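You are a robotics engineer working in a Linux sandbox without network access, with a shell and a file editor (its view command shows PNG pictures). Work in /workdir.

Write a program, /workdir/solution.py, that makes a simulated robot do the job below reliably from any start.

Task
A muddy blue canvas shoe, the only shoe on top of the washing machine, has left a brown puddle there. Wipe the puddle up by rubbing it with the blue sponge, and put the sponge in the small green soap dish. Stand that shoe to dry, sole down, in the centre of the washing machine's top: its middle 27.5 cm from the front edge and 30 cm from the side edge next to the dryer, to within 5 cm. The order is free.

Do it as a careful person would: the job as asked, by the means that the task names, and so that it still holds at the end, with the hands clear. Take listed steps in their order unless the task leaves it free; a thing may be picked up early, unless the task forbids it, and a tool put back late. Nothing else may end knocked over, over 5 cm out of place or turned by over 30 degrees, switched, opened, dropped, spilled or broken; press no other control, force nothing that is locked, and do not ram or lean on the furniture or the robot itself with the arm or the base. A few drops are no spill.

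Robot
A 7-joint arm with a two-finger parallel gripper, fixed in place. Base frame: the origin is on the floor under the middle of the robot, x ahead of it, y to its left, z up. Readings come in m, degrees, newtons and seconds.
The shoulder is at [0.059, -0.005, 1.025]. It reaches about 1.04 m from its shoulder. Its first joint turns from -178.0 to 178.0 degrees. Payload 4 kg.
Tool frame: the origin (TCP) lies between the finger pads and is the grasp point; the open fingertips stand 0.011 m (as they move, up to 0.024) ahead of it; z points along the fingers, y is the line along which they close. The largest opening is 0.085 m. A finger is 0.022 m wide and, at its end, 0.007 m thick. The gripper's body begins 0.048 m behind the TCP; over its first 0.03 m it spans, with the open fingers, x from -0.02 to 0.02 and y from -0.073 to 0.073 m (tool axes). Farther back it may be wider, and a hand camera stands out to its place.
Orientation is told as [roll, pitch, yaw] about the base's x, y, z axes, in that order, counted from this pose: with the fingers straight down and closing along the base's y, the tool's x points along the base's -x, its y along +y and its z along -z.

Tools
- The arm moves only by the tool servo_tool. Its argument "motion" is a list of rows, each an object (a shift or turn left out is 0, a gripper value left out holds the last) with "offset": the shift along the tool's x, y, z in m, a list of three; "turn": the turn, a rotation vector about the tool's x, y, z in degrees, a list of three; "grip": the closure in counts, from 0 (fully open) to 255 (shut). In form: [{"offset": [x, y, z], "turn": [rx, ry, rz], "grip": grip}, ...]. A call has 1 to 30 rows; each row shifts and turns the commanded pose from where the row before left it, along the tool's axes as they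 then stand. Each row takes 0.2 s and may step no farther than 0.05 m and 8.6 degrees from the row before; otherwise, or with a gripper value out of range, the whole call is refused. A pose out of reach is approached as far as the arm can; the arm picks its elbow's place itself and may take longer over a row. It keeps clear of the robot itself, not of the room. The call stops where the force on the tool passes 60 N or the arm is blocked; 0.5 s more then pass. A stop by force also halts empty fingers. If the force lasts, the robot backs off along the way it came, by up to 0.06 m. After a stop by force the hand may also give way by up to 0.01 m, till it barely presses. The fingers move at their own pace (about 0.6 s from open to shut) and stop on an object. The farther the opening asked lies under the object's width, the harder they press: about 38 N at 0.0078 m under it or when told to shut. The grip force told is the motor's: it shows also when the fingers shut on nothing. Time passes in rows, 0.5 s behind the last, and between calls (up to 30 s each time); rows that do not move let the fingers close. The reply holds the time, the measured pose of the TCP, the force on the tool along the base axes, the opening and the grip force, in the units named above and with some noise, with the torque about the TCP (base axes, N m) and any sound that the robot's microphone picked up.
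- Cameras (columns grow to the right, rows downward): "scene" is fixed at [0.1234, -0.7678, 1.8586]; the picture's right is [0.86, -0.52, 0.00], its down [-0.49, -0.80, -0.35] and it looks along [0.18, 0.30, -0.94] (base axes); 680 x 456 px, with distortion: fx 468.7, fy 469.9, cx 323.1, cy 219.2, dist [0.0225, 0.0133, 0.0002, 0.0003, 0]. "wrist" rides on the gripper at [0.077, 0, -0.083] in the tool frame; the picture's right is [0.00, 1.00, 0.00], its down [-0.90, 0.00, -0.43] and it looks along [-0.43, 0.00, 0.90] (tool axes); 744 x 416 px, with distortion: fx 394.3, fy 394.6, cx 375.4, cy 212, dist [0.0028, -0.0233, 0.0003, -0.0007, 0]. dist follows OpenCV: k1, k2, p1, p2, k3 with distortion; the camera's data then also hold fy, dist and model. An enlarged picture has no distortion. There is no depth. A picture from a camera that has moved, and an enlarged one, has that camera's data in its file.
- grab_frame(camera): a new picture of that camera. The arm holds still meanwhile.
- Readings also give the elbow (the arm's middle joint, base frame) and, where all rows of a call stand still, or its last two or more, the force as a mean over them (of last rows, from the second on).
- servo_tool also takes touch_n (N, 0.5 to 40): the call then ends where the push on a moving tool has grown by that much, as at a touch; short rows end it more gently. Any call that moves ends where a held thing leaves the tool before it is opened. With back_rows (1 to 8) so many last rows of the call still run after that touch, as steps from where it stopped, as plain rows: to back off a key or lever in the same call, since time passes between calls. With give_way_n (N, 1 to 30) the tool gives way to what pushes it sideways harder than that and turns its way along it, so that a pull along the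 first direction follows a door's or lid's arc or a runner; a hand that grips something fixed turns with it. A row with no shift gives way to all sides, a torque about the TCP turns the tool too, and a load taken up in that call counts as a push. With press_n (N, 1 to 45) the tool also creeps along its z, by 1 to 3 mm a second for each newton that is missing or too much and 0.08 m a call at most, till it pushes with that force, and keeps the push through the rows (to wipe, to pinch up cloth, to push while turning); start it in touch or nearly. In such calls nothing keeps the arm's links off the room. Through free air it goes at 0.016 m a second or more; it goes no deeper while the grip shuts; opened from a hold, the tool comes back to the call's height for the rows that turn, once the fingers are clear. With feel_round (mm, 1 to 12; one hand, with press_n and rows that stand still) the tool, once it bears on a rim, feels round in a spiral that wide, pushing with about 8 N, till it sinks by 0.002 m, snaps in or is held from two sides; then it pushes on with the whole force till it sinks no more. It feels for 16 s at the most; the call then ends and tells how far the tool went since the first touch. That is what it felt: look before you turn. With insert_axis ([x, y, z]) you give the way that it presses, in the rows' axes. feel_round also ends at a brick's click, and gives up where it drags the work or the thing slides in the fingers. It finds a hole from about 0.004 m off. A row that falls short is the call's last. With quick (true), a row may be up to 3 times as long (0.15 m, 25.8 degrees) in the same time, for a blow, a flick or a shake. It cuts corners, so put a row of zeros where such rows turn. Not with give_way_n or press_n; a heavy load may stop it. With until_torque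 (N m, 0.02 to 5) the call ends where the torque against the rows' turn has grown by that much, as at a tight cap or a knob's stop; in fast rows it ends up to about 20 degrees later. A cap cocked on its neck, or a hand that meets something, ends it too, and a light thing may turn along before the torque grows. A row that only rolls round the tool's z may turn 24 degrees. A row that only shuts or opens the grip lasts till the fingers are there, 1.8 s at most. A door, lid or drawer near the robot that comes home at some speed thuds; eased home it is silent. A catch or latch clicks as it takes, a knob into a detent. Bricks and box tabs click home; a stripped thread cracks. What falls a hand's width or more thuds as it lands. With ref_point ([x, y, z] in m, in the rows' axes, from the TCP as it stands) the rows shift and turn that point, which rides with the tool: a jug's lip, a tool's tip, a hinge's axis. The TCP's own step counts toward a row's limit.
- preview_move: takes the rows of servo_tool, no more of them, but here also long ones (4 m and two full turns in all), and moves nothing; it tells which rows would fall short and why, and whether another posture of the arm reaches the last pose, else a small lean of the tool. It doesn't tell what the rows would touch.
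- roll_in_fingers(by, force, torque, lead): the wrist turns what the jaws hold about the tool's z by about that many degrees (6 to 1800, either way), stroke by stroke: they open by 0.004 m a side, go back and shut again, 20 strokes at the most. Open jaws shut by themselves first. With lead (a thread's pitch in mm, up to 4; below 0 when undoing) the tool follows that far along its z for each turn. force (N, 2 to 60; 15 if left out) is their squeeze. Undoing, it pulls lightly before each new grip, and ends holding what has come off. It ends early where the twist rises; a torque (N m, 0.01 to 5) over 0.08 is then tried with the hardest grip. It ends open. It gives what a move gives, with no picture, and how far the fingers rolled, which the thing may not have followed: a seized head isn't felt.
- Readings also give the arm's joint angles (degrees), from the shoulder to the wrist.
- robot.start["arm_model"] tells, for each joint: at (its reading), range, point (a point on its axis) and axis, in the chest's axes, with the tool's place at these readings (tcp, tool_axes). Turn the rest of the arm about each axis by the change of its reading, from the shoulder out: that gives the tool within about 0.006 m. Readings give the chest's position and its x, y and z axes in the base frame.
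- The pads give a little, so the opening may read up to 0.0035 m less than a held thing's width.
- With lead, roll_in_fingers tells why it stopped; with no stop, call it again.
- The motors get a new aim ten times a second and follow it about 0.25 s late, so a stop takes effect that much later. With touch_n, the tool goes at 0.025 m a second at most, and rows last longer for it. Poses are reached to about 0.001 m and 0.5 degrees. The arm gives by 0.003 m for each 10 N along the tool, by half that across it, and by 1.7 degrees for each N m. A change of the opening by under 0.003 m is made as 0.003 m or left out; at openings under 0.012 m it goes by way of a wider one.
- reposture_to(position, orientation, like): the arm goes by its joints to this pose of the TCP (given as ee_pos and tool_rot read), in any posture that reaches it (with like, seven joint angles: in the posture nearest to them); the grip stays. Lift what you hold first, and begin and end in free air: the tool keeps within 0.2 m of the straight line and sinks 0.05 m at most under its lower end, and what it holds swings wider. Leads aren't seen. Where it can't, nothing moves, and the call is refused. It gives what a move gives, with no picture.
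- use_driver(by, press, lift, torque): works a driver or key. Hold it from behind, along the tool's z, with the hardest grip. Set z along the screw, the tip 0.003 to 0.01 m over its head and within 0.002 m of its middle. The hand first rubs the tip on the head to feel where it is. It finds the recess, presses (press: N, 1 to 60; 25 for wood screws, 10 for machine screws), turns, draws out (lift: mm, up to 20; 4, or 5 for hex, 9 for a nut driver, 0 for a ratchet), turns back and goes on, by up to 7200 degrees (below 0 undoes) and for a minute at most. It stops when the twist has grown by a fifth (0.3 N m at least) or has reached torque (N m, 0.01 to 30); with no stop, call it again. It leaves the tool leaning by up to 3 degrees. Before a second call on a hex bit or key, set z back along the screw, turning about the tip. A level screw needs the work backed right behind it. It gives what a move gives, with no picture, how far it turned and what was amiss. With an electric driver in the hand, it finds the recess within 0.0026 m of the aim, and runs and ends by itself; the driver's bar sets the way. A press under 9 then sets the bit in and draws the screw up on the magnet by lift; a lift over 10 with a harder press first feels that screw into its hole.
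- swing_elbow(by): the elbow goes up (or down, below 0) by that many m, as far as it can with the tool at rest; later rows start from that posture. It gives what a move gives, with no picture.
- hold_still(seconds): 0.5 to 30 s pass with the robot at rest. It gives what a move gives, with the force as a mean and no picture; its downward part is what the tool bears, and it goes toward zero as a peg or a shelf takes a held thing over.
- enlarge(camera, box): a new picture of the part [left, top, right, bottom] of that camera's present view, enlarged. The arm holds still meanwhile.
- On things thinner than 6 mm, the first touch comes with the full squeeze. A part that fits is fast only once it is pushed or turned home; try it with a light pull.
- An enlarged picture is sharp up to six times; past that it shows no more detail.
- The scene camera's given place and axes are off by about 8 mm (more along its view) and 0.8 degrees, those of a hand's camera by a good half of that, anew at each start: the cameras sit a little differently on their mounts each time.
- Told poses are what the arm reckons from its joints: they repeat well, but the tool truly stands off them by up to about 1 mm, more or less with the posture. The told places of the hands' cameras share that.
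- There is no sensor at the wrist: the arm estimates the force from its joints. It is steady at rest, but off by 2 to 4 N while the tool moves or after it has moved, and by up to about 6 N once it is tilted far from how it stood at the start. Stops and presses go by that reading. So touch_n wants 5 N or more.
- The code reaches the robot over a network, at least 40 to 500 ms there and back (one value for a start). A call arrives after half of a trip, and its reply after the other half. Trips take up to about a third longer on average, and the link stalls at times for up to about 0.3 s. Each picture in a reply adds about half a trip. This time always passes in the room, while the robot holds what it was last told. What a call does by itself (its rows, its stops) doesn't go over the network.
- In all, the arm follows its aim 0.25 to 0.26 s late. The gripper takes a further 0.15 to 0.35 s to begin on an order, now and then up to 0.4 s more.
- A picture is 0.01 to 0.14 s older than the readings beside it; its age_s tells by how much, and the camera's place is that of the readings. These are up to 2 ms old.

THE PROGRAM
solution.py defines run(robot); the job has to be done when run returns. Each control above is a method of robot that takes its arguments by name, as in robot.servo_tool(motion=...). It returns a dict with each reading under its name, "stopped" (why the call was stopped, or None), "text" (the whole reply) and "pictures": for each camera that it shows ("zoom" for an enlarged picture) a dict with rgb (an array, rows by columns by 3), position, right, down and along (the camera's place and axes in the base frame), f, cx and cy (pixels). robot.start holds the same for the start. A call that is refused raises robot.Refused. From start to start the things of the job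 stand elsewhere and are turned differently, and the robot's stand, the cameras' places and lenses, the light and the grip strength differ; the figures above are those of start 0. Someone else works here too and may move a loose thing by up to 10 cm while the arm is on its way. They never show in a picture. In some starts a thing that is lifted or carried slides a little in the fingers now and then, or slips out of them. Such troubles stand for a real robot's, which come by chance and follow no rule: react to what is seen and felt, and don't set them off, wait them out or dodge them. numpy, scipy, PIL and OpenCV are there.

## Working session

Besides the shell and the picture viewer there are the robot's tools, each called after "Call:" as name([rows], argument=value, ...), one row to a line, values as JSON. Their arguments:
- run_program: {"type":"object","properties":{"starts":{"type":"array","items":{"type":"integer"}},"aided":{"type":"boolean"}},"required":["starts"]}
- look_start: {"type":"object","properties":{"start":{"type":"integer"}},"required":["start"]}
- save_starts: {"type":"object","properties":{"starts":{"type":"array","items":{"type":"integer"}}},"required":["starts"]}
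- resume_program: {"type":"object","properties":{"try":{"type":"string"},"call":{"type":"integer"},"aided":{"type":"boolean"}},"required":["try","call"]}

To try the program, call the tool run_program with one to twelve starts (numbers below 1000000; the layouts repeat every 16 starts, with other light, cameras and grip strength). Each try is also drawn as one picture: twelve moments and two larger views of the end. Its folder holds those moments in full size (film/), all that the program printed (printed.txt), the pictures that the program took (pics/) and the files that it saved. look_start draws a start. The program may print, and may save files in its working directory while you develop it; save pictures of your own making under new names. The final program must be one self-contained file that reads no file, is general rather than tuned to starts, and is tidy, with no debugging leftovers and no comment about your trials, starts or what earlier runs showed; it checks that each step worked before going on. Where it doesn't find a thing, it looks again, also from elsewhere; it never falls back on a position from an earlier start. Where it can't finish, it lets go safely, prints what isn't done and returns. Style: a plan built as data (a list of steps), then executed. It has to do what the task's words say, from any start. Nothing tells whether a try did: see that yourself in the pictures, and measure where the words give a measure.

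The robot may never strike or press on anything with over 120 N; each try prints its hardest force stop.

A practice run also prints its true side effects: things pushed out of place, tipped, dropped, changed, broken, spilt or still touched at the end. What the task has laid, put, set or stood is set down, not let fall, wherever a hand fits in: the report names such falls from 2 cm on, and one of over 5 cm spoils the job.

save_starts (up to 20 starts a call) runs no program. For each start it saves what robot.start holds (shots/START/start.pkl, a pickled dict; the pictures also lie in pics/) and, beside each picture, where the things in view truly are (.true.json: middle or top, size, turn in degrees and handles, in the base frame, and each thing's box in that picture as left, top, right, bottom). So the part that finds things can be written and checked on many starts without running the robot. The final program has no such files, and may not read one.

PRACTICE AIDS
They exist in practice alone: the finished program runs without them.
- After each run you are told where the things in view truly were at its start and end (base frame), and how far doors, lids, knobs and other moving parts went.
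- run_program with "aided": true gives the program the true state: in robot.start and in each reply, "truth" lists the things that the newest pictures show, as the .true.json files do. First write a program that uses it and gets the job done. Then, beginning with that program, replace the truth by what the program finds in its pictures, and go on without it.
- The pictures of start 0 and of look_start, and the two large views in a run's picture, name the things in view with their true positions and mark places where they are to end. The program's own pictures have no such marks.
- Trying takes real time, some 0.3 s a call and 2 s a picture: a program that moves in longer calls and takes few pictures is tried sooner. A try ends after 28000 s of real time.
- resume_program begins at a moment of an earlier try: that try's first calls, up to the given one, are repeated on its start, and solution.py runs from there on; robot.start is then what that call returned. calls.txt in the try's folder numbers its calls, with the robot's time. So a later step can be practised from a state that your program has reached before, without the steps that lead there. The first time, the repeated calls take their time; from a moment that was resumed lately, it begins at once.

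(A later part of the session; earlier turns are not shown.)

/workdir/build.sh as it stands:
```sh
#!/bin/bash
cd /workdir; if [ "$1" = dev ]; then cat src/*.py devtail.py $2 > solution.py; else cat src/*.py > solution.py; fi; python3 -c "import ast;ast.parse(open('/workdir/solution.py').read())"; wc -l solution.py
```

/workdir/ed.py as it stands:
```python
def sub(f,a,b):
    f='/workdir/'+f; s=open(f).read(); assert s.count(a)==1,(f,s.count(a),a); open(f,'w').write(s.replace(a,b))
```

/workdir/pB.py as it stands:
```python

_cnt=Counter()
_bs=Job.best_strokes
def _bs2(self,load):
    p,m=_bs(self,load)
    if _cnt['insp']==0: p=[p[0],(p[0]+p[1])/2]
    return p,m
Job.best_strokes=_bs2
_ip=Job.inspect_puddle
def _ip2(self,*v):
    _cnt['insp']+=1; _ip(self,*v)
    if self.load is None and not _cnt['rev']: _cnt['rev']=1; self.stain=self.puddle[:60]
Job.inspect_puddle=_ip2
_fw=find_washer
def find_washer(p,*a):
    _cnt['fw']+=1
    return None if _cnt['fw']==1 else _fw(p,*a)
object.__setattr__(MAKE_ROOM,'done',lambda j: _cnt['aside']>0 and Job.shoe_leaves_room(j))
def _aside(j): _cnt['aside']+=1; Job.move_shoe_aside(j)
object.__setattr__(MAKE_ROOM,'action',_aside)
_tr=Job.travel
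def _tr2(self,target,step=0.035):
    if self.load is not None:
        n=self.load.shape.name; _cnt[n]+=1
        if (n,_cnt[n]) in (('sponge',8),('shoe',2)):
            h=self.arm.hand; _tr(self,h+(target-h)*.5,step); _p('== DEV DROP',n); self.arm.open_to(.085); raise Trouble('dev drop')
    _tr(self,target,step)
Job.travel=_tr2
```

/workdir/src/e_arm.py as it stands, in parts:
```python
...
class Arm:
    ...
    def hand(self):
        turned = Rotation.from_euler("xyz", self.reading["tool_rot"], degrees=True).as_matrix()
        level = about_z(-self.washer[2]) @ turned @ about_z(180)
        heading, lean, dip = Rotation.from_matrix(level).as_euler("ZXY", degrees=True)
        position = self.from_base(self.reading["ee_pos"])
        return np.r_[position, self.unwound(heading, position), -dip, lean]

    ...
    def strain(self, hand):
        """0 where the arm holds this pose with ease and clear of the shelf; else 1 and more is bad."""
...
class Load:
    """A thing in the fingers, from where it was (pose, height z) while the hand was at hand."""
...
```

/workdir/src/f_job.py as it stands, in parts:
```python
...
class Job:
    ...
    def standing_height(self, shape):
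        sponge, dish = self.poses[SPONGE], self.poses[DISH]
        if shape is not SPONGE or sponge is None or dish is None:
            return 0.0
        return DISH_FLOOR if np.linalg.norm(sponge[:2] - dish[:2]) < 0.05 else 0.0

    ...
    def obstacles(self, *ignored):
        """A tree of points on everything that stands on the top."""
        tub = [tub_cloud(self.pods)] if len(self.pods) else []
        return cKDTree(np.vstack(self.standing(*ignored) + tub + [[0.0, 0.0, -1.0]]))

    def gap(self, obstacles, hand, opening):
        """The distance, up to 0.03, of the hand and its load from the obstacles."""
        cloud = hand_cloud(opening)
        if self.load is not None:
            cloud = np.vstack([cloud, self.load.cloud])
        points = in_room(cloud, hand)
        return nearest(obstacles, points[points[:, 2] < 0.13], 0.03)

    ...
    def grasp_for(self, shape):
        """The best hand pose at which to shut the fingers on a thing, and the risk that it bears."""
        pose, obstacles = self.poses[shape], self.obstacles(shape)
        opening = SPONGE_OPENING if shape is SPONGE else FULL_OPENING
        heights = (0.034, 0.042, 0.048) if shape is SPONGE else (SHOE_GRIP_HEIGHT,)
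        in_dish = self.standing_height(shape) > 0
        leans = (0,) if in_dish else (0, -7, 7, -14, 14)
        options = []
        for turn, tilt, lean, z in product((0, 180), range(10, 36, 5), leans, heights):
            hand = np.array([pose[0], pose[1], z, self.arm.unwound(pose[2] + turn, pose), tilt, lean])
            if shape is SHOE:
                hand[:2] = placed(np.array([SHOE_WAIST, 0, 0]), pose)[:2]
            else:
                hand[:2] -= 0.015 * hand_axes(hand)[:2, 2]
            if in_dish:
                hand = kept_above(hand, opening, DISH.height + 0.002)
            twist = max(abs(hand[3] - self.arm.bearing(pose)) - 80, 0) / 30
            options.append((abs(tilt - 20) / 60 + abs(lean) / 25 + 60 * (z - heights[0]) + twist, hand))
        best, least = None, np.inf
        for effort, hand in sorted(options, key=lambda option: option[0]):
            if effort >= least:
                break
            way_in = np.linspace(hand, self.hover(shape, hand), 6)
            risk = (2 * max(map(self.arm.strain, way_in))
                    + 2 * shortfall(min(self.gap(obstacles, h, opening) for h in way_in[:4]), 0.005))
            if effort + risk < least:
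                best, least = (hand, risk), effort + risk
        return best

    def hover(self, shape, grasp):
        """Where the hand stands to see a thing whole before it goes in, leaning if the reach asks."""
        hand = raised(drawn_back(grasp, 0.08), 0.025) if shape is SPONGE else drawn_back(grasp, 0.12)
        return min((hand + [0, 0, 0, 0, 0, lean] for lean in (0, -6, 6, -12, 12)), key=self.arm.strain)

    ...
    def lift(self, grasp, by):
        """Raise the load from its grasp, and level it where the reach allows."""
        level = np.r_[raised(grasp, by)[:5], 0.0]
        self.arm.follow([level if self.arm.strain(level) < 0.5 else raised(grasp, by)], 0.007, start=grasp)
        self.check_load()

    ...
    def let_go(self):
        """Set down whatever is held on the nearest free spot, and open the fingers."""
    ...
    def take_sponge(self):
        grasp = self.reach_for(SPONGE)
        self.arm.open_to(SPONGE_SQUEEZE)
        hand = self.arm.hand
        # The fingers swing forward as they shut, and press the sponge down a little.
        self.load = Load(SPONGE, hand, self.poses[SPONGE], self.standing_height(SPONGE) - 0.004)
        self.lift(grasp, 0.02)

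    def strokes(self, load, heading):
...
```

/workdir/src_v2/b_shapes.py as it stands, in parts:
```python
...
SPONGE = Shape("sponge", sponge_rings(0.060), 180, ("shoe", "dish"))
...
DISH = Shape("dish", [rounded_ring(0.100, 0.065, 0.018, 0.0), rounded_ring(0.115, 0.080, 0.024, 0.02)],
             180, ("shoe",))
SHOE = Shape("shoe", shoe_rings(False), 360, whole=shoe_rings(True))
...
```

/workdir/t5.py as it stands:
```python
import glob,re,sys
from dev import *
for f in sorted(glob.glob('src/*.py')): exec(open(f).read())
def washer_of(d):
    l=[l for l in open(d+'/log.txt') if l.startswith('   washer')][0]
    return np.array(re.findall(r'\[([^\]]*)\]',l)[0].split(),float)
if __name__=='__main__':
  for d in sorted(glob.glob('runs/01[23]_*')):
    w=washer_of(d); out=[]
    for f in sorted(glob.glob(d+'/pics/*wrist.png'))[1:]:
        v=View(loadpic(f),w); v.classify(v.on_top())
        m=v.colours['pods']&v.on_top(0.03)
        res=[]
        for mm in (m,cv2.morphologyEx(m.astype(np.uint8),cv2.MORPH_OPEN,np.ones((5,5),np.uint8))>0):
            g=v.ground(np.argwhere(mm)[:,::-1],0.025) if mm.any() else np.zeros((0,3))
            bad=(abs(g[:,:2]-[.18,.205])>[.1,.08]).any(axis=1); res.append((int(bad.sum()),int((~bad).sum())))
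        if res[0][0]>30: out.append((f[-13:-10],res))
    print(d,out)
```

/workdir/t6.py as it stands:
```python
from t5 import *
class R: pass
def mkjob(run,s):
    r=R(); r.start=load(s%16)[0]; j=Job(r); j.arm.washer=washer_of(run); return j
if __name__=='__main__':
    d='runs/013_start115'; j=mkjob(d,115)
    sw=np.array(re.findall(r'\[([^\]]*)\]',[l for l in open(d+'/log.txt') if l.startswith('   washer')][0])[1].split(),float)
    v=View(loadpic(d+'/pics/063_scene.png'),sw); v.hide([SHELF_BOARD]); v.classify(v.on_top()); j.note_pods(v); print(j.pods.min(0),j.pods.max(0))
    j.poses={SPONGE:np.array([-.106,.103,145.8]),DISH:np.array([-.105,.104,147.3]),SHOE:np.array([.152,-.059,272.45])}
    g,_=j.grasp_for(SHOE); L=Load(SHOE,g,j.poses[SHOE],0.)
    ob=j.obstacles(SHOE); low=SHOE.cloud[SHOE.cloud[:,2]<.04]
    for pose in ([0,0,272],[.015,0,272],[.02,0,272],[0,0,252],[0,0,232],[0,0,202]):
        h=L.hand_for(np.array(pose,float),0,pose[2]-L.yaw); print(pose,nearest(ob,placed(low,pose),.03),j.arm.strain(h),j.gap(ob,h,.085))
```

Call:
run_program(starts=[128,130,131,132,140,135], aided=true)

```text
start 128: the program ran to its end; ended at 342 s after 170 calls; force stops 0; side effects: none; picture: runs/019_start128/film.png
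truly, at the start (base frame, m): blue sponge middle [0.262, -0.714, 0.865]; soap dish middle [0.526, -0.597, 0.86], turned 108.0 degrees; canvas shoe middle [0.128, -0.735, 0.897], turned 135.0 degrees; washer top top [0.35, -0.661, 0.85], turned -135.0 degrees; washer program dial middle [0.149, -0.453, 0.776], turned to -0.0 degrees (shut 0.0, open 315.0); washer power button middle [0.045, -0.568, 0.76], slid to -0.0 (shut 0.0, open 0.002); washer start button middle [-0.029, -0.643, 0.76], slid to -0.0 (shut 0.0, open 0.002)
truly, at the end (base frame, m): blue sponge middle [0.514, -0.6, 0.869]; soap dish middle [0.515, -0.601, 0.86], turned 112.0 degrees; canvas shoe middle [0.347, -0.666, 0.897], turned 127.0 degrees; washer program dial middle [0.149, -0.453, 0.776], turned to -0.0 degrees (shut 0.0, open 315.0); washer soap drawer middle [0.341, -0.39, 0.77], slid to 0.0 (shut 0.0, open 0.2); stain remover middle [0.436, -0.756, 1.385], turned -135.0 degrees; stain remover middle [0.491, -0.698, 1.385], turned -134.0 degrees
truly, parts that move: washer program dial turns from 0 (shut) to 315 (open) degrees: -0 at the start, -0 to -0 on the way, -0 at the end; washer power button slides from 0 (shut) to 2 (open) mm: -0 at the start, -0 to -0 on the way, -0 at the end; washer start button slides from 0 (shut) to 2 (open) mm: -0 at the start, -0 to -0 on the way, -0 at the end; washer soap drawer slides from 0 (shut) to 200 (open) mm: 0 at the start, 0 to 0 on the way, 0 at the end; dryer water tank slides from 0 (shut) to 200 (open) mm: 0 at the start, 0 to 0 on the way, 0 at the end
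put the sponge in the soap dish: dev drop
stand the shoe in the centre: dev drop
done

start 130: the program ran to its end; ended at 309 s after 185 calls; force stops 0; side effects: none; picture: runs/019_start130/film.png
truly, at the start (base frame, m): blue sponge middle [0.262, -0.643, 0.865]; soap dish middle [0.511, -0.541, 0.86], turned 29.0 degrees; canvas shoe middle [0.11, -0.674, 0.897], turned 152.0 degrees; washer top top [0.35, -0.59, 0.85], turned -135.0 degrees; laundry door middle [0.426, 0.123, 1.051], slid to 0.89 (shut 0.0, open 0.895); washer soap drawer middle [0.341, -0.319, 0.77], slid to 0.0 (shut 0.0, open 0.2)
truly, at the end (base frame, m): blue sponge middle [0.514, -0.535, 0.869]; soap dish middle [0.516, -0.535, 0.86], turned 30.0 degrees; canvas shoe middle [0.353, -0.588, 0.897], turned 127.0 degrees; washer program dial middle [0.149, -0.382, 0.776], turned to -0.0 degrees (shut 0.0, open 315.0); washer soap drawer middle [0.341, -0.319, 0.77], slid to 0.0 (shut 0.0, open 0.2); stain remover middle [0.436, -0.685, 1.385], turned -135.0 degrees; stain remover middle [0.491, -0.628, 1.385], turned -134.0 degrees
truly, parts that move: laundry door slides from 0 (shut) to 895 (open) mm: 890 at the start, 890 to 890 on the way, 890 at the end; washer soap drawer slides from 0 (shut) to 200 (open) mm: 0 at the start, 0 to 0 on the way, 0 at the end; washer program dial turns from 0 (shut) to 315 (open) degrees: -0 at the start, -0 to -0 on the way, -0 at the end; dryer water tank slides from 0 (shut) to 200 (open) mm: 0 at the start, 0 to 0 on the way, 0 at the end
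put the sponge in the soap dish: dev drop
pick up the sponge: the sponge sits badly in the fingers
stand the shoe in the centre: dev drop
done

start 131: the program ran to its end; ended at 243 s after 171 calls; force stops 0; side effects: none; picture: runs/019_start131/film.png
truly, at the start (base frame, m): blue sponge middle [0.227, -0.679, 0.865]; soap dish middle [0.461, -0.629, 0.86], turned 13.0 degrees; canvas shoe middle [0.092, -0.7, 0.897], turned 135.0 degrees; washer top top [0.315, -0.626, 0.85], turned -135.0 degrees; washer soap drawer middle [0.306, -0.355, 0.77], slid to 0.0 (shut 0.0, open 0.2); washer program dial middle [0.114, -0.418, 0.776], turned to -0.0 degrees (shut 0.0, open 315.0)
truly, at the end (base frame, m): blue sponge middle [0.464, -0.629, 0.869]; soap dish middle [0.465, -0.629, 0.86], turned 21.0 degrees; canvas shoe middle [0.316, -0.626, 0.897], turned 126.0 degrees; washer program dial middle [0.114, -0.418, 0.776], turned to -0.0 degrees (shut 0.0, open 315.0); washer soap drawer middle [0.306, -0.355, 0.77], slid to 0.0 (shut 0.0, open 0.2); stain remover middle [0.401, -0.72, 1.385], turned -135.0 degrees; stain remover middle [0.456, -0.663, 1.385], turned -134.0 degrees
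truly, parts that move: washer soap drawer slides from 0 (shut) to 200 (open) mm: 0 at the start, 0 to 0 on the way, 0 at the end; washer program dial turns from 0 (shut) to 315 (open) degrees: -0 at the start, -0 to -0 on the way, -0 at the end; dryer water tank slides from 0 (shut) to 200 (open) mm: 0 at the start, 0 to 0 on the way, 0 at the end
put the sponge in the soap dish: dev drop
pick up the sponge: the sponge sits badly in the fingers
stand the shoe in the centre: dev drop
pick up the sponge: there is no room to take the sponge
pick up the sponge: there is no room to take the sponge
pick up the sponge: there is no room to take the sponge
pick up the sponge: there is no room to take the sponge
pick up the sponge: there is no room to take the sponge
pick up the sponge: there is no room to take the sponge
pick up the sponge: there is no room to take the sponge
done

start 132: the program ran to its end; ended at 265 s after 172 calls; force stops 0; side effects: none; picture: runs/019_start132/film.png
truly, at the start (base frame, m): blue sponge middle [0.262, -0.714, 0.865]; soap dish middle [0.55, -0.562, 0.86], turned -155.0 degrees; canvas shoe middle [0.128, -0.735, 0.897], turned 135.0 degrees; washer top top [0.35, -0.661, 0.85], turned -135.0 degrees; washer program dial middle [0.149, -0.453, 0.776], turned to -0.0 degrees (shut 0.0, open 315.0); washer soap drawer middle [0.341, -0.39, 0.77], slid to 0.0 (shut 0.0, open 0.2); laundry door middle [0.426, 0.052, 1.051], slid to 0.89 (shut 0.0, open 0.895)
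truly, at the end (base frame, m): blue sponge middle [0.551, -0.566, 0.869]; soap dish middle [0.552, -0.564, 0.86], turned -151.0 degrees; canvas shoe middle [0.356, -0.657, 0.897], turned 127.0 degrees; washer program dial middle [0.149, -0.453, 0.776], turned to -0.0 degrees (shut 0.0, open 315.0); washer soap drawer middle [0.341, -0.39, 0.77], slid to 0.0 (shut 0.0, open 0.2); stain remover middle [0.436, -0.756, 1.385], turned -135.0 degrees; stain remover middle [0.491, -0.698, 1.385], turned -134.0 degrees
truly, parts that move: washer program dial turns from 0 (shut) to 315 (open) degrees: -0 at the start, -0 to -0 on the way, -0 at the end; washer soap drawer slides from 0 (shut) to 200 (open) mm: 0 at the start, 0 to 0 on the way, 0 at the end; laundry door slides from 0 (shut) to 895 (open) mm: 890 at the start, 890 to 890 on the way, 890 at the end; dryer water tank slides from 0 (shut) to 200 (open) mm: 0 at the start, 0 to 0 on the way, 0 at the end
put the sponge in the soap dish: dev drop
pick up the sponge: the sponge sits badly in the fingers
stand the shoe in the centre: dev drop
pick up the sponge: there is no room to take the sponge
pick up the sponge: there is no room to take the sponge
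pick up the sponge: there is no room to take the sponge
pick up the sponge: there is no room to take the sponge
pick up the sponge: there is no room to take the sponge
pick up the sponge: there is no room to take the sponge
pick up the sponge: there is no room to take the sponge
done

start 140: the program ran to its end; ended at 309 s after 176 calls; force stops 0; side effects: none; picture: runs/019_start140/film.png
truly, at the start (base frame, m): blue sponge middle [0.227, -0.679, 0.865]; soap dish middle [0.447, -0.607, 0.86], turned 141.0 degrees; canvas shoe middle [0.092, -0.7, 0.897], turned 135.0 degrees; washer top top [0.315, -0.626, 0.85], turned -135.0 degrees; washer program dial middle [0.114, -0.418, 0.776], turned to -0.0 degrees (shut 0.0, open 315.0); washer power button middle [0.01, -0.533, 0.76], slid to -0.0 (shut 0.0, open 0.002); washer start button middle [-0.064, -0.607, 0.76], slid to -0.0 (shut 0.0, open 0.002)
truly, at the end (base frame, m): blue sponge middle [0.449, -0.604, 0.869]; soap dish middle [0.448, -0.605, 0.86], turned 142.0 degrees; canvas shoe middle [0.314, -0.628, 0.897], turned 130.0 degrees; washer program dial middle [0.114, -0.418, 0.776], turned to -0.0 degrees (shut 0.0, open 315.0); washer soap drawer middle [0.306, -0.355, 0.77], slid to 0.0 (shut 0.0, open 0.2)
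truly, parts that move: washer program dial turns from 0 (shut) to 315 (open) degrees: -0 at the start, -0 to -0 on the way, -0 at the end; washer power button slides from 0 (shut) to 2 (open) mm: -0 at the start, -0 to -0 on the way, -0 at the end; washer start button slides from 0 (shut) to 2 (open) mm: -0 at the start, -0 to -0 on the way, -0 at the end; washer soap drawer slides from 0 (shut) to 200 (open) mm: 0 at the start, 0 to 0 on the way, 0 at the end; dryer water tank slides from 0 (shut) to 200 (open) mm: 0 at the start, 0 to 0 on the way, 0 at the end
put the sponge in the soap dish: dev drop
stand the shoe in the centre: dev drop
done

start 135: the program ran to its end; ended at 329 s after 170 calls; force stops 0; side effects: none; picture: runs/019_start135/film.png
truly, at the start (base frame, m): blue sponge middle [0.227, -0.679, 0.865]; soap dish middle [0.54, -0.54, 0.86], turned 119.0 degrees; canvas shoe middle [0.128, -0.737, 0.897], turned -54.0 degrees; washer top top [0.315, -0.626, 0.85], turned -135.0 degrees; washer soap drawer middle [0.306, -0.355, 0.77], slid to 0.0 (shut 0.0, open 0.2); washer program dial middle [0.114, -0.418, 0.776], turned to -0.0 degrees (shut 0.0, open 315.0); laundry door middle [0.391, 0.087, 1.051], slid to 0.89 (shut 0.0, open 0.895)
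truly, at the end (base frame, m): blue sponge middle [0.54, -0.539, 0.869]; soap dish middle [0.541, -0.541, 0.86], turned 118.0 degrees; canvas shoe middle [0.306, -0.632, 0.897], turned -55.0 degrees; washer program dial middle [0.114, -0.418, 0.776], turned to -0.0 degrees (shut 0.0, open 315.0); washer soap drawer middle [0.306, -0.355, 0.77], slid to 0.0 (shut 0.0, open 0.2); washer start button middle [-0.064, -0.607, 0.76], slid to -0.0 (shut 0.0, open 0.002)
truly, parts that move: washer soap drawer slides from 0 (shut) to 200 (open) mm: 0 at the start, 0 to 0 on the way, 0 at the end; washer program dial turns from 0 (shut) to 315 (open) degrees: -0 at the start, -0 to -0 on the way, -0 at the end; laundry door slides from 0 (shut) to 895 (open) mm: 890 at the start, 890 to 890 on the way, 890 at the end; washer power button slides from 0 (shut) to 2 (open) mm: -0 at the start, -0 to -0 on the way, -0 at the end; washer start button slides from 0 (shut) to 2 (open) mm: -0 at the start, -0 to -0 on the way, -0 at the end; dryer water tank slides from 0 (shut) to 200 (open) mm: 0 at the start, 0 to 0 on the way, 0 at the end
put the sponge in the soap dish: dev drop
stand the shoe in the centre: dev drop
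done
```

```bash
cd /workdir && for s in 131 132; do echo "### $s"; awk '/DEV DROP sponge/{f=1} /sits badly/{if(f)exit} f' runs/019_start$s/log.txt | grep -v -E "pic wrist|cpu|-- let_go" | cut -c1-190 | sed 's/  */ /g; s/ q \[.*\]//; s/shoe \[.*//' | sed -n '4,20p'; grep -m1 -B4 "no room" runs/019_start$s/log.txt | cut -c1-200| sed 's/  */ /g'; done; cat > t10.py <<'EOF'
from t6 import *
for d,s in (('runs/019_start131',131),('runs/019_start132',132)):
    j=mkjob(d,s); l=[l for l in open(d+'/log.txt') if 'look' in l and 'None' not in l and 'sponge' in l and 'dish' in l][-1]
    P=[np.array(x.split(),float) for x in re.findall(r'\[([^\]]*)\]',l)]
    j.poses=dict(zip((SPONGE,DISH,SHOE),P)); g,r=j.grasp_for(SPONGE); print(g,r,j.hover(SPONGE,g),[round(j.arm.strain(h),2) for h in np.linspace(g,j.hover(SPONGE,g),6)],[round(j.gap(j.obstacles(SPONGE),h,.074),4) for h in np.linspace(g,j.hover(SPONGE,g),6)])
EOF
python t10.py
```

```text
### 131
== pick up the sponge
 -- reach_for
69 move 1 33 t 111.5 [ -0.059 0.057 0.082 108.808 19.782 -7.628] F [-1.7, -2.2, 1.2] w 0.0745 0.1 
70 move 10 t 114.2 [ -0.059 0.028 0.182 108.791 19.878 -13.575] F [-0.1, -1.9, 1.5] w 0.0745 0.1 
 look sponge [ -0.05 0.059 105.345] e(-0,1,-2) dish [ -0.107 0.108 147.696] e(0,2,-1) 
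72 move 5 t 116.1 [ -0.031 0.03 0.134 105.442 20.062 7.144] F [-0.3, 0.2, 1.7] w 0.0745 0.2 
73 move 1 33 t 116.9 [ -0.031 0.03 0.134 105.395 19.957 7.054] F [-0.4, 0.3, 1.8] w 0.0745 0.1 
 look sponge [ -0.048 0.06 105.345] e(2,2,-2) dish [ -0.105 0.107 -32.238] e(2,1,-1) 
75 move 9 t 120.0 [ -0.037 0.044 0.083 105.495 19.957 7.054] F [-0.2, -0.9, 2.0] w 0.0745 0.0 
 cmp sponge 0.85 1.0 
77 move 9 t 122.9 [ -0.044 0.056 0.034 105.495 19.957 7.054] F [1.0, -1.1, 0.1] w 0.0745 0.1 
 cmp sponge 0.86 0.87 
79 move 1 126 t 124.2 [ -0.044 0.056 0.036 104.908 20.058 7.05 ] F [-0.7, -1.0, 3.0] w 0.0448 6.2 
80 move 7 t 126.2 [ -0.044 0.055 0.055 105.076 20.1 0.094] F [0.5, -1.5, 1.1] w 0.0448 6.0 
 held False [-0.0095 -0.0027 0.0396] 0.4 0.94 
82 move 10 t 129.2 [ 0.004 0.037 0.067 105.142 20.1 0. ] F [0.1, 0.4, 2.6] w 0.0448 5.7 
83 move 10 t 131.8 [ 0.004 0.036 0.037 105.076 20.1 0.094] F [-0.1, -0.7, 0.4] w 0.0448 5.6 
144 move 16 t 220.5 [ -0.062 0.086 0.132 155.847 35.031 -11.706] F [-0.2, -1.7, 0.5] w 0.0851 0.0 q [-80, 62, -23, 29, -16, 81, 96] 
145 move 1 33 t 221.6 [ -0.061 0.086 0.132 155.79 35.395 -12.071] F [0.4, -1.9, 0.8] w 0.0738 0.0 q [-81, 62, -23, 30, -16, 80, 97] 
146 pic wrist
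 look sponge [ -0.109 0.107 155.26 ] e(0,-1,-0) dish [ -0.11 0.109 156.789] e(-0,1,0) shoe [ -0.005 0.002 261.748] e(0,-0,0)
== TROUBLE pick up the sponge Trouble('there is no room to take the sponge')
### 132
== pick up the sponge
 -- reach_for
71 move 1 33 t 129.9 [ -0.163 0.029 0.079 115.104 20.587 -5.151] F [1.1, 2.9, -1.1] w 0.0742 0.2 
72 move 10 t 132.7 [ -0.158 0.001 0.179 115.104 20.587 -5.151] F [-0.8, -0.5, -0.9] w 0.0742 0.1 
 look sponge [ -0.158 0.029 114.001] e(-5,2,0) dish [ -0.214 0.075 160.047] e(-4,1,0) 
74 move 2 t 134.0 [ -0.142 -0.008 0.132 114.019 24.9 0.181] F [0.3, 3.4, 0.9] w 0.0742 0.1 
75 move 1 33 t 134.8 [ -0.141 -0.009 0.131 113.961 24.8 0.272] F [-0.4, 1.6, 0.5] w 0.0742 0.0 
 look sponge [ -0.154 0.029 109.965] e(-1,3,-4) dish [ -0.214 0.075 159.797] e(-4,1,-0) 
77 move 9 t 138.0 [ -0.145 0.004 0.082 110.085 30.1 0.087] F [0.3, 1.3, -0.1] w 0.0742 0.2 
 cmp sponge 0.8 1.0 
79 move 9 t 141.0 [ -0.152 0.022 0.034 110.085 30. 0.087] F [0.0, 2.9, -1.0] w 0.0742 0.1 
 cmp sponge 0.82 0.79 
81 move 1 126 t 142.9 [ -0.152 0.022 0.037 109.585 30.3 0.086] F [-0.5, 2.2, 2.6] w 0.0464 5.8 
82 move 4 t 144.3 [ -0.151 0.022 0.054 109.535 30.1 0. ] F [-1.2, 1.2, -1.0] w 0.0461 5.0 
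 held False [-0.0143 0.0001 0.0389] 0.4 0.93 
84 move 11 t 147.8 [ -0.117 -0.027 0.066 109.985 30.1 -0.087] F [-1.6, 2.5, -0.1] w 0.0461 6.0 
85 move 10 t 150.4 [ -0.118 -0.027 0.037 109.485 30.1 -0.087] F [0.0, -0.5, 0.6] w 0.0461 5.3 
145 move 18 t 240.8 [ -0.163 0.067 0.14 165.307 35.218 -12.264] F [-1.6, 0.4, -0.8] w 0.0851 0.2 q [-72, 65, -29, 21, -9, 86, 95] 
146 move 1 33 t 242.0 [ -0.163 0.067 0.14 165.366 35.205 -12.182] F [-1.5, 0.5, -1.1] w 0.0742 0.1 q [-72, 65, -29, 21, -9, 86, 95] 
147 pic wrist
 look sponge [ -0.209 0.074 345.013] e(-1,-3,1) dish [ -0.212 0.075 163.776] e(-2,-2,-0) shoe [ -0.008 0.002 261.626] e(-2,-1,-0)
== TROUBLE pick up the sponge Trouble('there is no room to take the sponge')
[ -0.1012   0.1054   0.0407 155.206   35.       0.    ] 5.332540821223128 [ -0.0595   0.0861   0.1312 155.206   35.     -12.    ] [np.float64(2.1), np.float64(1.5), np.float64(0.95), np.float64(0.45), 0.0, 0.0] [np.float64(0.0022), np.float64(0.0062), np.float64(0.0181), np.float64(0.03), np.float64(0.03), np.float64(0.03)]
[ -0.2057   0.0777   0.048  164.187   35.       0.    ] 5.002555541157675 [ -0.1616   0.0652   0.1385 164.187   35.     -12.    ] [np.float64(2.5), np.float64(2.18), np.float64(1.49), np.float64(0.95), np.float64(0.52), np.float64(0.14)] [np.float64(0.0094), np.float64(0.0257), np.float64(0.03), np.float64(0.03), np.float64(0.03), np.float64(0.03)]
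```

```bash
cd /workdir && python - <<'EOF'
from ed import sub
sub('src/f_job.py','leans = (0,) if in_dish else','leans = (0, -7, 7) if in_dish else')
sub('src/f_job.py','''            options.append((abs(tilt - 20) / 60 + abs(lean) / 25 + 60 * (z - heights[0]) + twist, hand))
''','''            shallowness = 60 * (hand[2] - heights[0])
            options.append((abs(tilt - 20) / 60 + abs(lean) / 25 + shallowness + twist, hand))
''')
EOF
python t10.py; ./build.sh dev pB.py
```

```text
[ -0.1029   0.1044   0.048  155.206   30.      -7.    ] 0.7836732062873483 [ -0.0701   0.08     0.1418 155.206   30.     -13.    ] [0.0, 0.0, 0.0, 0.0, 0.0, 0.0] [np.float64(0.003), np.float64(0.0155), np.float64(0.0299), np.float64(0.03), np.float64(0.03), np.float64(0.03)]
[ -0.2072   0.0764   0.048  164.187   30.      -7.    ] 0.04747272959851612 [ -0.171    0.0574   0.1418 164.187   30.     -13.    ] [0.0, 0.0, 0.0, 0.0, 0.0, 0.0] [np.float64(0.0049), np.float64(0.0221), np.float64(0.03), np.float64(0.03), np.float64(0.03), np.float64(0.03)]
1370 solution.py
```

Call:
run_program(starts=[131,132,133,134], aided=true)

```text
start 131: the program ran to its end; ended at 329 s after 202 calls; force stops 0; side effects: none; picture: runs/020_start131/film.png
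truly, at the start (base frame, m): blue sponge middle [0.227, -0.679, 0.865]; soap dish middle [0.461, -0.629, 0.86], turned 13.0 degrees; canvas shoe middle [0.092, -0.7, 0.897], turned 135.0 degrees; washer top top [0.315, -0.626, 0.85], turned -135.0 degrees; washer soap drawer middle [0.306, -0.355, 0.77], slid to 0.0 (shut 0.0, open 0.2); washer program dial middle [0.114, -0.418, 0.776], turned to -0.0 degrees (shut 0.0, open 315.0)
truly, at the end (base frame, m): blue sponge middle [0.466, -0.632, 0.869]; soap dish middle [0.466, -0.631, 0.86], turned 22.0 degrees; canvas shoe middle [0.313, -0.624, 0.897], turned 126.0 degrees; washer program dial middle [0.114, -0.418, 0.776], turned to -0.0 degrees (shut 0.0, open 315.0); washer soap drawer middle [0.306, -0.355, 0.77], slid to 0.0 (shut 0.0, open 0.2); stain remover middle [0.401, -0.72, 1.385], turned -135.0 degrees; stain remover middle [0.456, -0.663, 1.385], turned -134.0 degrees
truly, parts that move: washer soap drawer slides from 0 (shut) to 200 (open) mm: 0 at the start, 0 to 0 on the way, 0 at the end; washer program dial turns from 0 (shut) to 315 (open) degrees: -0 at the start, -0 to -0 on the way, -0 at the end; dryer water tank slides from 0 (shut) to 200 (open) mm: 0 at the start, 0 to 0 on the way, 0 at the end
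put the sponge in the soap dish: dev drop
pick up the sponge: the sponge sits badly in the fingers
stand the shoe in the centre: dev drop
wipe up the puddle: the sponge has left the fingers
done

start 132: the program ran to its end; ended at 433 s after 363 calls; force stops 0; side effects: none; picture: runs/020_start132/film.png
truly, at the start (base frame, m): blue sponge middle [0.262, -0.714, 0.865]; soap dish middle [0.55, -0.562, 0.86], turned -155.0 degrees; canvas shoe middle [0.128, -0.735, 0.897], turned 135.0 degrees; washer top top [0.35, -0.661, 0.85], turned -135.0 degrees; washer program dial middle [0.149, -0.453, 0.776], turned to -0.0 degrees (shut 0.0, open 315.0); washer soap drawer middle [0.341, -0.39, 0.77], slid to 0.0 (shut 0.0, open 0.2); laundry door middle [0.426, 0.052, 1.051], slid to 0.89 (shut 0.0, open 0.895)
truly, at the end (base frame, m): blue sponge middle [0.383, -0.546, 0.883]; soap dish middle [0.553, -0.565, 0.86], turned -151.0 degrees; canvas shoe middle [0.352, -0.659, 0.897], turned 128.0 degrees; washer soap drawer middle [0.341, -0.39, 0.77], slid to 0.0 (shut 0.0, open 0.2); washer program dial middle [0.149, -0.453, 0.776], turned to -0.0 degrees (shut 0.0, open 315.0); stain remover middle [0.491, -0.698, 1.385], turned -134.0 degrees; wool wash middle [0.562, -0.644, 1.395], turned -134.0 degrees; stain remover middle [0.436, -0.756, 1.385], turned -135.0 degrees; wool wash middle [0.62, -0.573, 1.395], turned -135.0 degrees
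truly, parts that move: washer program dial turns from 0 (shut) to 315 (open) degrees: -0 at the start, -0 to -0 on the way, -0 at the end; washer soap drawer slides from 0 (shut) to 200 (open) mm: 0 at the start, 0 to 0 on the way, 0 at the end; laundry door slides from 0 (shut) to 895 (open) mm: 890 at the start, 890 to 890 on the way, 890 at the end; dryer water tank slides from 0 (shut) to 200 (open) mm: 0 at the start, 0 to 0 on the way, 0 at the end
put the sponge in the soap dish: dev drop
pick up the sponge: the sponge sits badly in the fingers
stand the shoe in the centre: dev drop
wipe up the puddle: the arm was stopped: stopped in row 19: the held thing left the tool; the commanded pose is now the measured one
pick up the sponge: not found: sponge
find the sponge, the dish and the shoe: not found: sponge
find the sponge, the dish and the shoe: not found: sponge
find the sponge, the dish and the shoe: not found: sponge
find the sponge, the dish and the shoe: not found: sponge
find the sponge, the dish and the shoe: not found: sponge
find the sponge, the dish and the shoe: not found: sponge
find the sponge, the dish and the shoe: not found: sponge
find the sponge, the dish and the shoe: not found: sponge
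find the sponge, the dish and the shoe: not found: sponge
find the sponge, the dish and the shoe: not found: sponge
find the sponge, the dish and the shoe: not found: sponge
find the sponge, the dish and the shoe: not found: sponge
draw back and look the work over: not found: sponge
draw back and look the work over: not found: sponge
draw back and look the work over: not found: sponge
not done: wipe up the puddle; put the sponge in the soap dish; draw back and look the work over

start 133: the program ran to its end; ended at 339 s after 203 calls; force stops 0; side effects: none; picture: runs/020_start133/film.png
truly, at the start (base frame, m): blue sponge middle [0.191, -0.643, 0.865]; soap dish middle [0.324, -0.508, 0.86], turned -8.0 degrees; canvas shoe middle [0.057, -0.665, 0.897], turned 135.0 degrees; washer top top [0.28, -0.59, 0.85], turned -135.0 degrees; washer soap drawer middle [0.271, -0.319, 0.77], slid to 0.0 (shut 0.0, open 0.2); washer program dial middle [0.078, -0.382, 0.776], turned to -0.0 degrees (shut 0.0, open 315.0); stain remover middle [0.42, -0.628, 1.385], turned -134.0 degrees; wool wash middle [0.491, -0.573, 1.395], turned -134.0 degrees
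truly, at the end (base frame, m): blue sponge middle [0.255, -0.56, 0.869]; soap dish middle [0.257, -0.561, 0.86], turned -42.0 degrees; canvas shoe middle [0.058, -0.666, 0.897], turned 134.0 degrees; washer top top [0.28, -0.59, 0.85], turned -135.0 degrees; washer program dial middle [0.078, -0.382, 0.776], turned to -0.0 degrees (shut 0.0, open 315.0); washer soap drawer middle [0.271, -0.319, 0.77], slid to 0.0 (shut 0.0, open 0.2); stain remover middle [0.366, -0.685, 1.385], turned -135.0 degrees; stain remover middle [0.42, -0.628, 1.385], turned -134.0 degrees; spray starch middle [0.317, -0.744, 1.393], turned -131.0 degrees
truly, parts that move: washer soap drawer slides from 0 (shut) to 200 (open) mm: 0 at the start, 0 to 0 on the way, 0 at the end; washer program dial turns from 0 (shut) to 315 (open) degrees: -0 at the start, -0 to -0 on the way, -0 at the end; dryer water tank slides from 0 (shut) to 200 (open) mm: 0 at the start, 0 to 0 on the way, 0 at the end
put the sponge in the soap dish: dev drop
pick up the sponge: the sponge sits badly in the fingers
stand the shoe in the centre: there is no room for the shoe
stand the shoe in the centre: there is no room for the shoe
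stand the shoe in the centre: there is no room for the shoe
stand the shoe in the centre: there is no room for the shoe
stand the shoe in the centre: there is no room for the shoe
stand the shoe in the centre: there is no room for the shoe
not done: stand the shoe in the centre

start 134: the program ran to its end; ended at 341 s after 199 calls; force stops 0; side effects: none; picture: runs/020_start134/film.png
truly, at the start (base frame, m): blue sponge middle [0.262, -0.714, 0.865]; soap dish middle [0.398, -0.578, 0.86], turned 101.0 degrees; canvas shoe middle [0.128, -0.735, 0.897], turned 135.0 degrees; washer top top [0.35, -0.661, 0.85], turned -135.0 degrees; washer program dial middle [0.149, -0.453, 0.776], turned to -0.0 degrees (shut 0.0, open 315.0); washer power button middle [0.045, -0.568, 0.76], slid to -0.0 (shut 0.0, open 0.002)
truly, at the end (base frame, m): blue sponge middle [0.4, -0.577, 0.869]; soap dish middle [0.398, -0.578, 0.86], turned 103.0 degrees; canvas shoe middle [0.338, -0.667, 0.897], turned 127.0 degrees; washer program dial middle [0.149, -0.453, 0.776], turned to -0.0 degrees (shut 0.0, open 315.0); washer soap drawer middle [0.341, -0.39, 0.77], slid to 0.0 (shut 0.0, open 0.2); stain remover middle [0.436, -0.756, 1.385], turned -135.0 degrees; stain remover middle [0.491, -0.698, 1.385], turned -134.0 degrees
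truly, parts that move: washer program dial turns from 0 (shut) to 315 (open) degrees: -0 at the start, -0 to -0 on the way, -0 at the end; washer power button slides from 0 (shut) to 2 (open) mm: -0 at the start, -0 to -0 on the way, -0 at the end; washer soap drawer slides from 0 (shut) to 200 (open) mm: 0 at the start, 0 to 0 on the way, 0 at the end; dryer water tank slides from 0 (shut) to 200 (open) mm: 0 at the start, 0 to 0 on the way, 0 at the end
put the sponge in the soap dish: dev drop
stand the shoe in the centre: dev drop
done
```

```bash
cd /workdir && awk '/DEV DROP sponge/{f=1} /== stand/{if(f)exit} f' runs/020_start133/log.txt | grep -v -E "pic wrist|cpu|-- let_go" | cut -c1-190 | sed 's/  */ /g; s/ q \[.*\]//; s/shoe \[.*//' | head -60; grep -B8 "DEV DROP sponge" runs/020_start133/log.txt | cut -c1-150 | sed 's/  */ /g'
```

```text
== DEV DROP sponge
68 move 1 0 t 109.6 [-0.043 -0.072 0.077 99.383 20.1 0.094] F [0.3, -0.3, 0.5] w 0.0848 0.1 
== TROUBLE put the sponge in the soap dish Trouble('dev drop')
== pick up the sponge
 -- reach_for
69 move 1 33 t 110.8 [-0.043 -0.072 0.077 99.383 20.1 0.094] F [0.3, -0.3, 0.5] w 0.0739 0.0 
70 move 10 t 113.3 [-0.038 -0.099 0.178 99.349 20.1 0. ] F [0.9, -1.2, -2.2] w 0.0739 0.0 
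 look sponge [ 0.013 -0.107 63.575] e(2,1,84) dish [ -0.008 -0.038 273.349] e(-1,-0,1) 
72 move 8 t 116.2 [-0.002 -0.137 0.142 63.352 20.2 0.282] F [1.2, 0.4, 0.2] w 0.0739 0.2 
73 move 1 33 t 116.9 [-0.002 -0.136 0.142 63.352 20.1 0.282] F [1.1, 0.5, 0.3] w 0.0739 0.1 
 cmp shoe 0.96 0.21 
 look sponge [ 0.01 -0.105 69.336] e(-1,3,90) dish [-0.007 -0.039 93.714] e(-1,-1,1) 
75 move 9 t 120.2 [ 0.003 -0.123 0.092 69.315 19.9 -0.094] F [-0.3, 0.5, 1.3] w 0.0739 0.0 
 cmp sponge 0.87 1.0 
77 move 9 t 123.1 [ 0.008 -0.111 0.042 69.315 19.9 -0.094] F [-0.4, 0.0, 0.5] w 0.0739 0.0 
 cmp sponge 0.86 0.96 
79 move 1 126 t 125.0 [ 0.008 -0.111 0.043 69.28 20. -0.188] F [0.3, 0.1, 1.9] w 0.0452 6.1 
80 move 4 t 126.4 [ 0.009 -0.11 0.063 69.28 20. -0.188] F [0.1, -0.7, -1.3] w 0.0449 5.3 
 held False [-0.0108 -0.0002 0.0462] 0.1 0.94 
82 move 11 t 129.7 [ 0.058 -0.146 0.074 69.314 20. -0.094] F [0.9, -1.3, 1.9] w 0.0449 5.5 
83 move 11 t 132.5 [ 0.058 -0.145 0.044 69.251 19.9 0.282] F [1.1, -1.5, 1.8] w 0.0449 5.1 
84 move 1 33 t 133.9 [ 0.058 -0.145 0.044 69.25 19.8 0.282] F [0.9, -1.3, 1.4] w 0.0739 0.1 
85 move 10 t 136.5 [ 0.049 -0.171 0.144 69.251 19.9 0.282] F [0.6, -1.6, -3.2] w 0.0739 0.0 
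 cmp shoe 0.93 0.41 
 look sponge [ 0.061 -0.136 61.957] e(-0,0,-89) dish [-0.009 -0.035 93.214] e(-1,-0,1) 
== TROUBLE pick up the sponge Trouble('the sponge sits badly in the fingers')
== pick up the sponge
 -- reach_for
87 move 2 t 137.8 [ 0.046 -0.165 0.134 62.449 20.1 0. ] F [-1.4, 0.4, 1.1] w 0.0739 0.0 
88 move 1 33 t 138.6 [ 0.046 -0.165 0.135 62.449 20.2 0. ] F [-1.3, 0.5, 1.1] w 0.0739 0.1 
 cmp shoe 0.93 0.36 
 look sponge [ 0.061 -0.136 61.957] e(-0,1,-89) dish [-0.009 -0.035 93.023] e(-1,-1,0) 
90 move 9 t 141.8 [ 0.052 -0.153 0.084 61.949 20.2 0. ] F [0.1, 0.3, 1.7] w 0.0739 0.1 
 cmp sponge 0.97 1.0 
92 move 9 t 144.7 [ 0.059 -0.141 0.034 61.615 19.8 -0.094] F [1.1, 0.0, 1.6] w 0.0739 0.0 
 cmp sponge 0.98 0.91 
94 move 1 126 t 146.1 [ 0.059 -0.14 0.036 61.614 20. -0.094] F [0.2, 0.7, 3.6] w 0.0455 5.2 
95 move 4 t 147.5 [ 0.059 -0.14 0.054 61.615 19.8 -0.094] F [0.3, -0.4, -3.0] w 0.0449 4.5 
 held True [-0.0073 -0.001 0.0418] -0.9 0.96 e(0.3,1.7,90) z -0.8
== put the sponge in the soap dish
97 move 4 t 149.1 [ 0.049 -0.146 0.081 49.951 20. 0.282] F [-1.4, -1.3, -1.3] w 0.0449 4.0 
 held True [-0.0071 -0.0006 0.0411] -0.2 0.97 e(0.6,1.6,-90) z 0.1
 look dish [-0.009 -0.036 94.276] e(-0,-2,2) 
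100 move 20 t 154.3 [-0.007 -0.044 0.074 94.781 19.7 -0.188] F [-0.6, 0.0, -0.9] w 0.0449 4.0 
 held True [-0.0073 0.0004 0.0415] 0.3 0.96 e(0.4,1.4,0) z -0.4
 look dish [-0.009 -0.036 94.276] e(-0,-2,2) 
103 move 1 t 155.7 [-0.008 -0.044 0.072 93.752 20.2 0.282] F [0.0, -0.9, 0.1] w 0.0449 4.4 
104 move 8 t 157.9 [-0.009 -0.043 0.045 93.745 20.2 -0.282] F [1.1, 0.2, 2.0] w 0.0452 4.2 
105 move 1 54 t 159.2 [-0.009 -0.043 0.045 93.681 19.7 -0.188] F [1.3, -0.2, 0.6] w 0.0673 0.0 
106 move 10 t 161.8 [-0.007 -0.071 0.146 93.745 20.2 -0.282] F [1.6, 0.2, -1.6] w 0.0673 0.0 
 look sponge [ -0.009 -0.037 273.775] e(-0,1,0) dish [-0.009 -0.035 94.406] e(-1,1,2) 
 cpu 1.1
== put the sponge in the soap dish
64 move 7 t 103.8 [ 0.001 -0.11 0.079 69.914 20.3 -0.094] F [-0.7, 2.0, -0.1] w 0.0446 4.1 q [-74, 25, 6, 102, -12, 34, 23] 
65 pic wrist
 held True [-0.0076 -0.0004 0.0419] -0.2 0.96 e(0.2,1.7,-89) z -1.0
66 pic wrist
 look dish [ -0.093 -0.028 128.349] e(-0,-2,2) shoe [ 0.206 -0.104 268.67 ] e(-1,0,0)
67 move 14 t 107.7 [-0.043 -0.072 0.078 99.349 20.1 0. ] F [-0.1, -0.6, 0.7] w 0.0446 3.9 q [-82, 29, -8, 95, -14, 41, 49] 
== DEV DROP sponge
```

View /workdir/runs/020_start133/film.png

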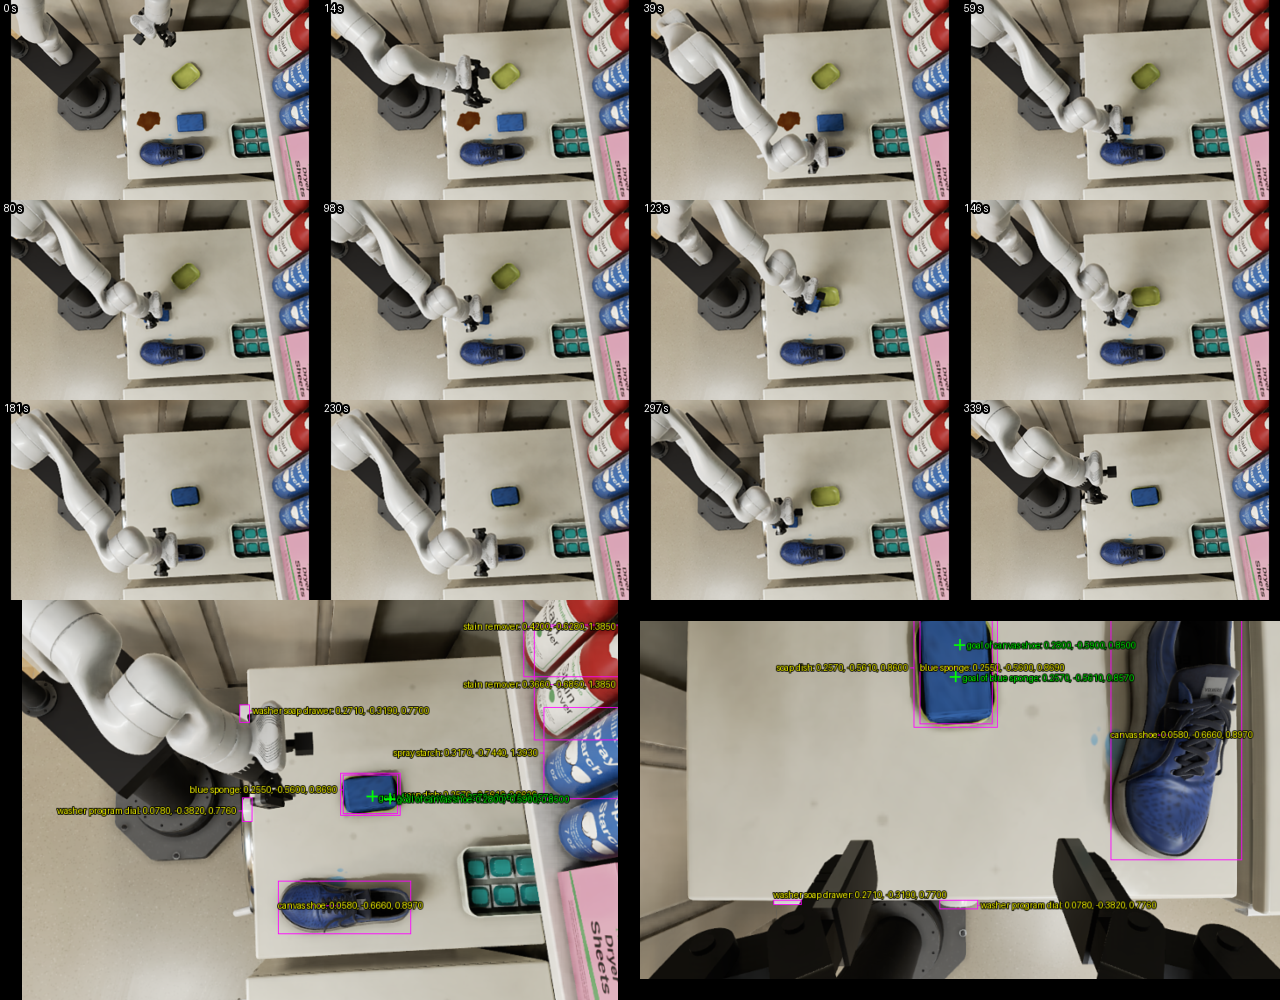

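```bash
cd /workdir && for s in 131 132; do awk '/== draw/{f=1} f' runs/020_start$s/log.txt | grep -E "move|held|TROUBLE" | cut -c1-170 | sed 's/  */ /g; s/ q \[.*\]//' | sed -n '8,14p'; done; echo; grep -h "held True" runs/01[67]*/log.txt | sed 's/.*\[//; s/\].*//' | awk '{print $3}' | sort -n | sed -n '1p;$p'; for d in runs/019* runs/020*; do awk '/== draw/{f=1} f' $d/log.txt | grep -m1 -B2 held | grep -v pic | sed 's/.* w //; s/ q .*//' | tr '\n' ' '; echo; done
```

```text
149 move 9 t 227.2 [ -0.1 0.105 0.049 155.516 29.552 -7.145] F [-1.1, -1.1, 2.4] w 0.0738 0.1 
151 move 1 126 t 228.7 [ -0.1 0.105 0.05 155.441 29.747 -7.044] F [-0.9, -1.3, 2.8] w 0.0437 2.4 
152 move 4 t 230.1 [ -0.1 0.105 0.069 155.491 29.741 -6.957] F [-1.3, -0.6, 0.7] w 0.043 1.5 
 held True [-0.019 0.0016 0.0492] -0.4 0.95 e(0.7,2.2,1) z 0.6
154 move 22 t 235.8 [ -0.01 -0.13 0.179 122.553 29.96 -3.467] F [-0.2, -1.7, 0.7] w 0.043 1.9 
155 move 22 t 240.8 [ 0.081 -0.203 0.066 90.25 29.9 0. ] F [0.1, -2.3, 1.5] w 0.043 0.8 
156 move 1 33 t 242.1 [ 0.081 -0.203 0.066 90.25 29.9 0. ] F [0.1, -2.4, 1.5] w 0.0745 0.0 
148 move 9 t 236.8 [ -0.208 0.07 0.048 162.341 25.221 -7.337] F [-1.3, 1.2, -2.4] w 0.0742 0.0 
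150 move 1 126 t 238.3 [ -0.207 0.07 0.05 162.377 24.807 -7.179] F [0.2, 1.1, -0.2] w 0.0448 2.5 
151 move 4 t 239.7 [ -0.208 0.07 0.068 162.419 24.802 -7.088] F [-1.5, 2.1, -1.6] w 0.0442 1.5 
 held True [-0.0107 0.0011 0.0456] -1.4 0.98 e(-1.8,1.2,-1) z 5.1
153 move 22 t 244.7 [ -0.1 -0.112 0.138 136.272 25.191 -4.708] F [-0.7, 2.3, -1.4] w 0.0432 0.1 stopped in row 19: the held th
== TROUBLE wipe up the puddle Trouble('the arm was stopped: stopped in row 19: the held thing left the tool; the commanded pose is now the measured one')
154 move 1 33 t 245.9 [ -0.1 -0.112 0.138 136.272 25.191 -4.708] F [-1.0, 2.1, -1.5] w 0.0742 0.0 

0.039
0.0444
0.0429 3.3      held True [-0.0043 -0.0005  0.0421] 0.4 0.97  e(1.3,1.8,89) z 3.4 
0.0427 3.2      held True [-0.0121  0.0011  0.0336] -0.4 0.95  e(3.8,-0.3,-0) z 9.9 


0.0444 3.0      held True [-0.0073 -0.0009  0.0423] -1.5 0.96  e(-0.4,1.8,88) z 3.1 
0.0435 3.1      held True [-0.0057  0.0005  0.0439] 180.9 0.96  e(-0.4,2.1,1) z 1.3 
0.043 1.5      held True [-0.019   0.0016  0.0492] -0.4 0.95  e(0.7,2.2,1) z 0.6 
0.0442 1.5      held True [-0.0107  0.0011  0.0456] -1.4 0.98  e(-1.8,1.2,-1) z 5.1 
0.0439 3.2      held True [-0.006   0.0005  0.0434] 0.2 0.96  e(0.6,2.6,1) z 1.6 
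0.0437 3.1      held True [-0.0056 -0.0004  0.043 ] -0.4 0.97  e(1.3,1.7,89) z 2.7 
```

```bash
cd /workdir && python - <<'EOF'
from ed import sub
sub('src/f_job.py','''        hand = self.arm.hand
        # The fingers swing forward as they shut, and press the sponge down a little.
        self.load = Load(SPONGE, hand, self.poses[SPONGE], self.standing_height(SPONGE) - 0.004)
        self.lift(grasp, 0.02)
''','''        z = self.standing_height(SPONGE)
        # The fingers swing forward as they shut, and press the sponge down a little.
        self.load = Load(SPONGE, self.arm.hand, self.poses[SPONGE], z - 0.004)
        self.lift(grasp, 0.02)
        if z > 0:
            # In the dish only its upper edge can be had, so it is set down to be taken afresh.
            self.let_go()
''')
EOF
./build.sh dev
```

```text
1345 solution.py
```

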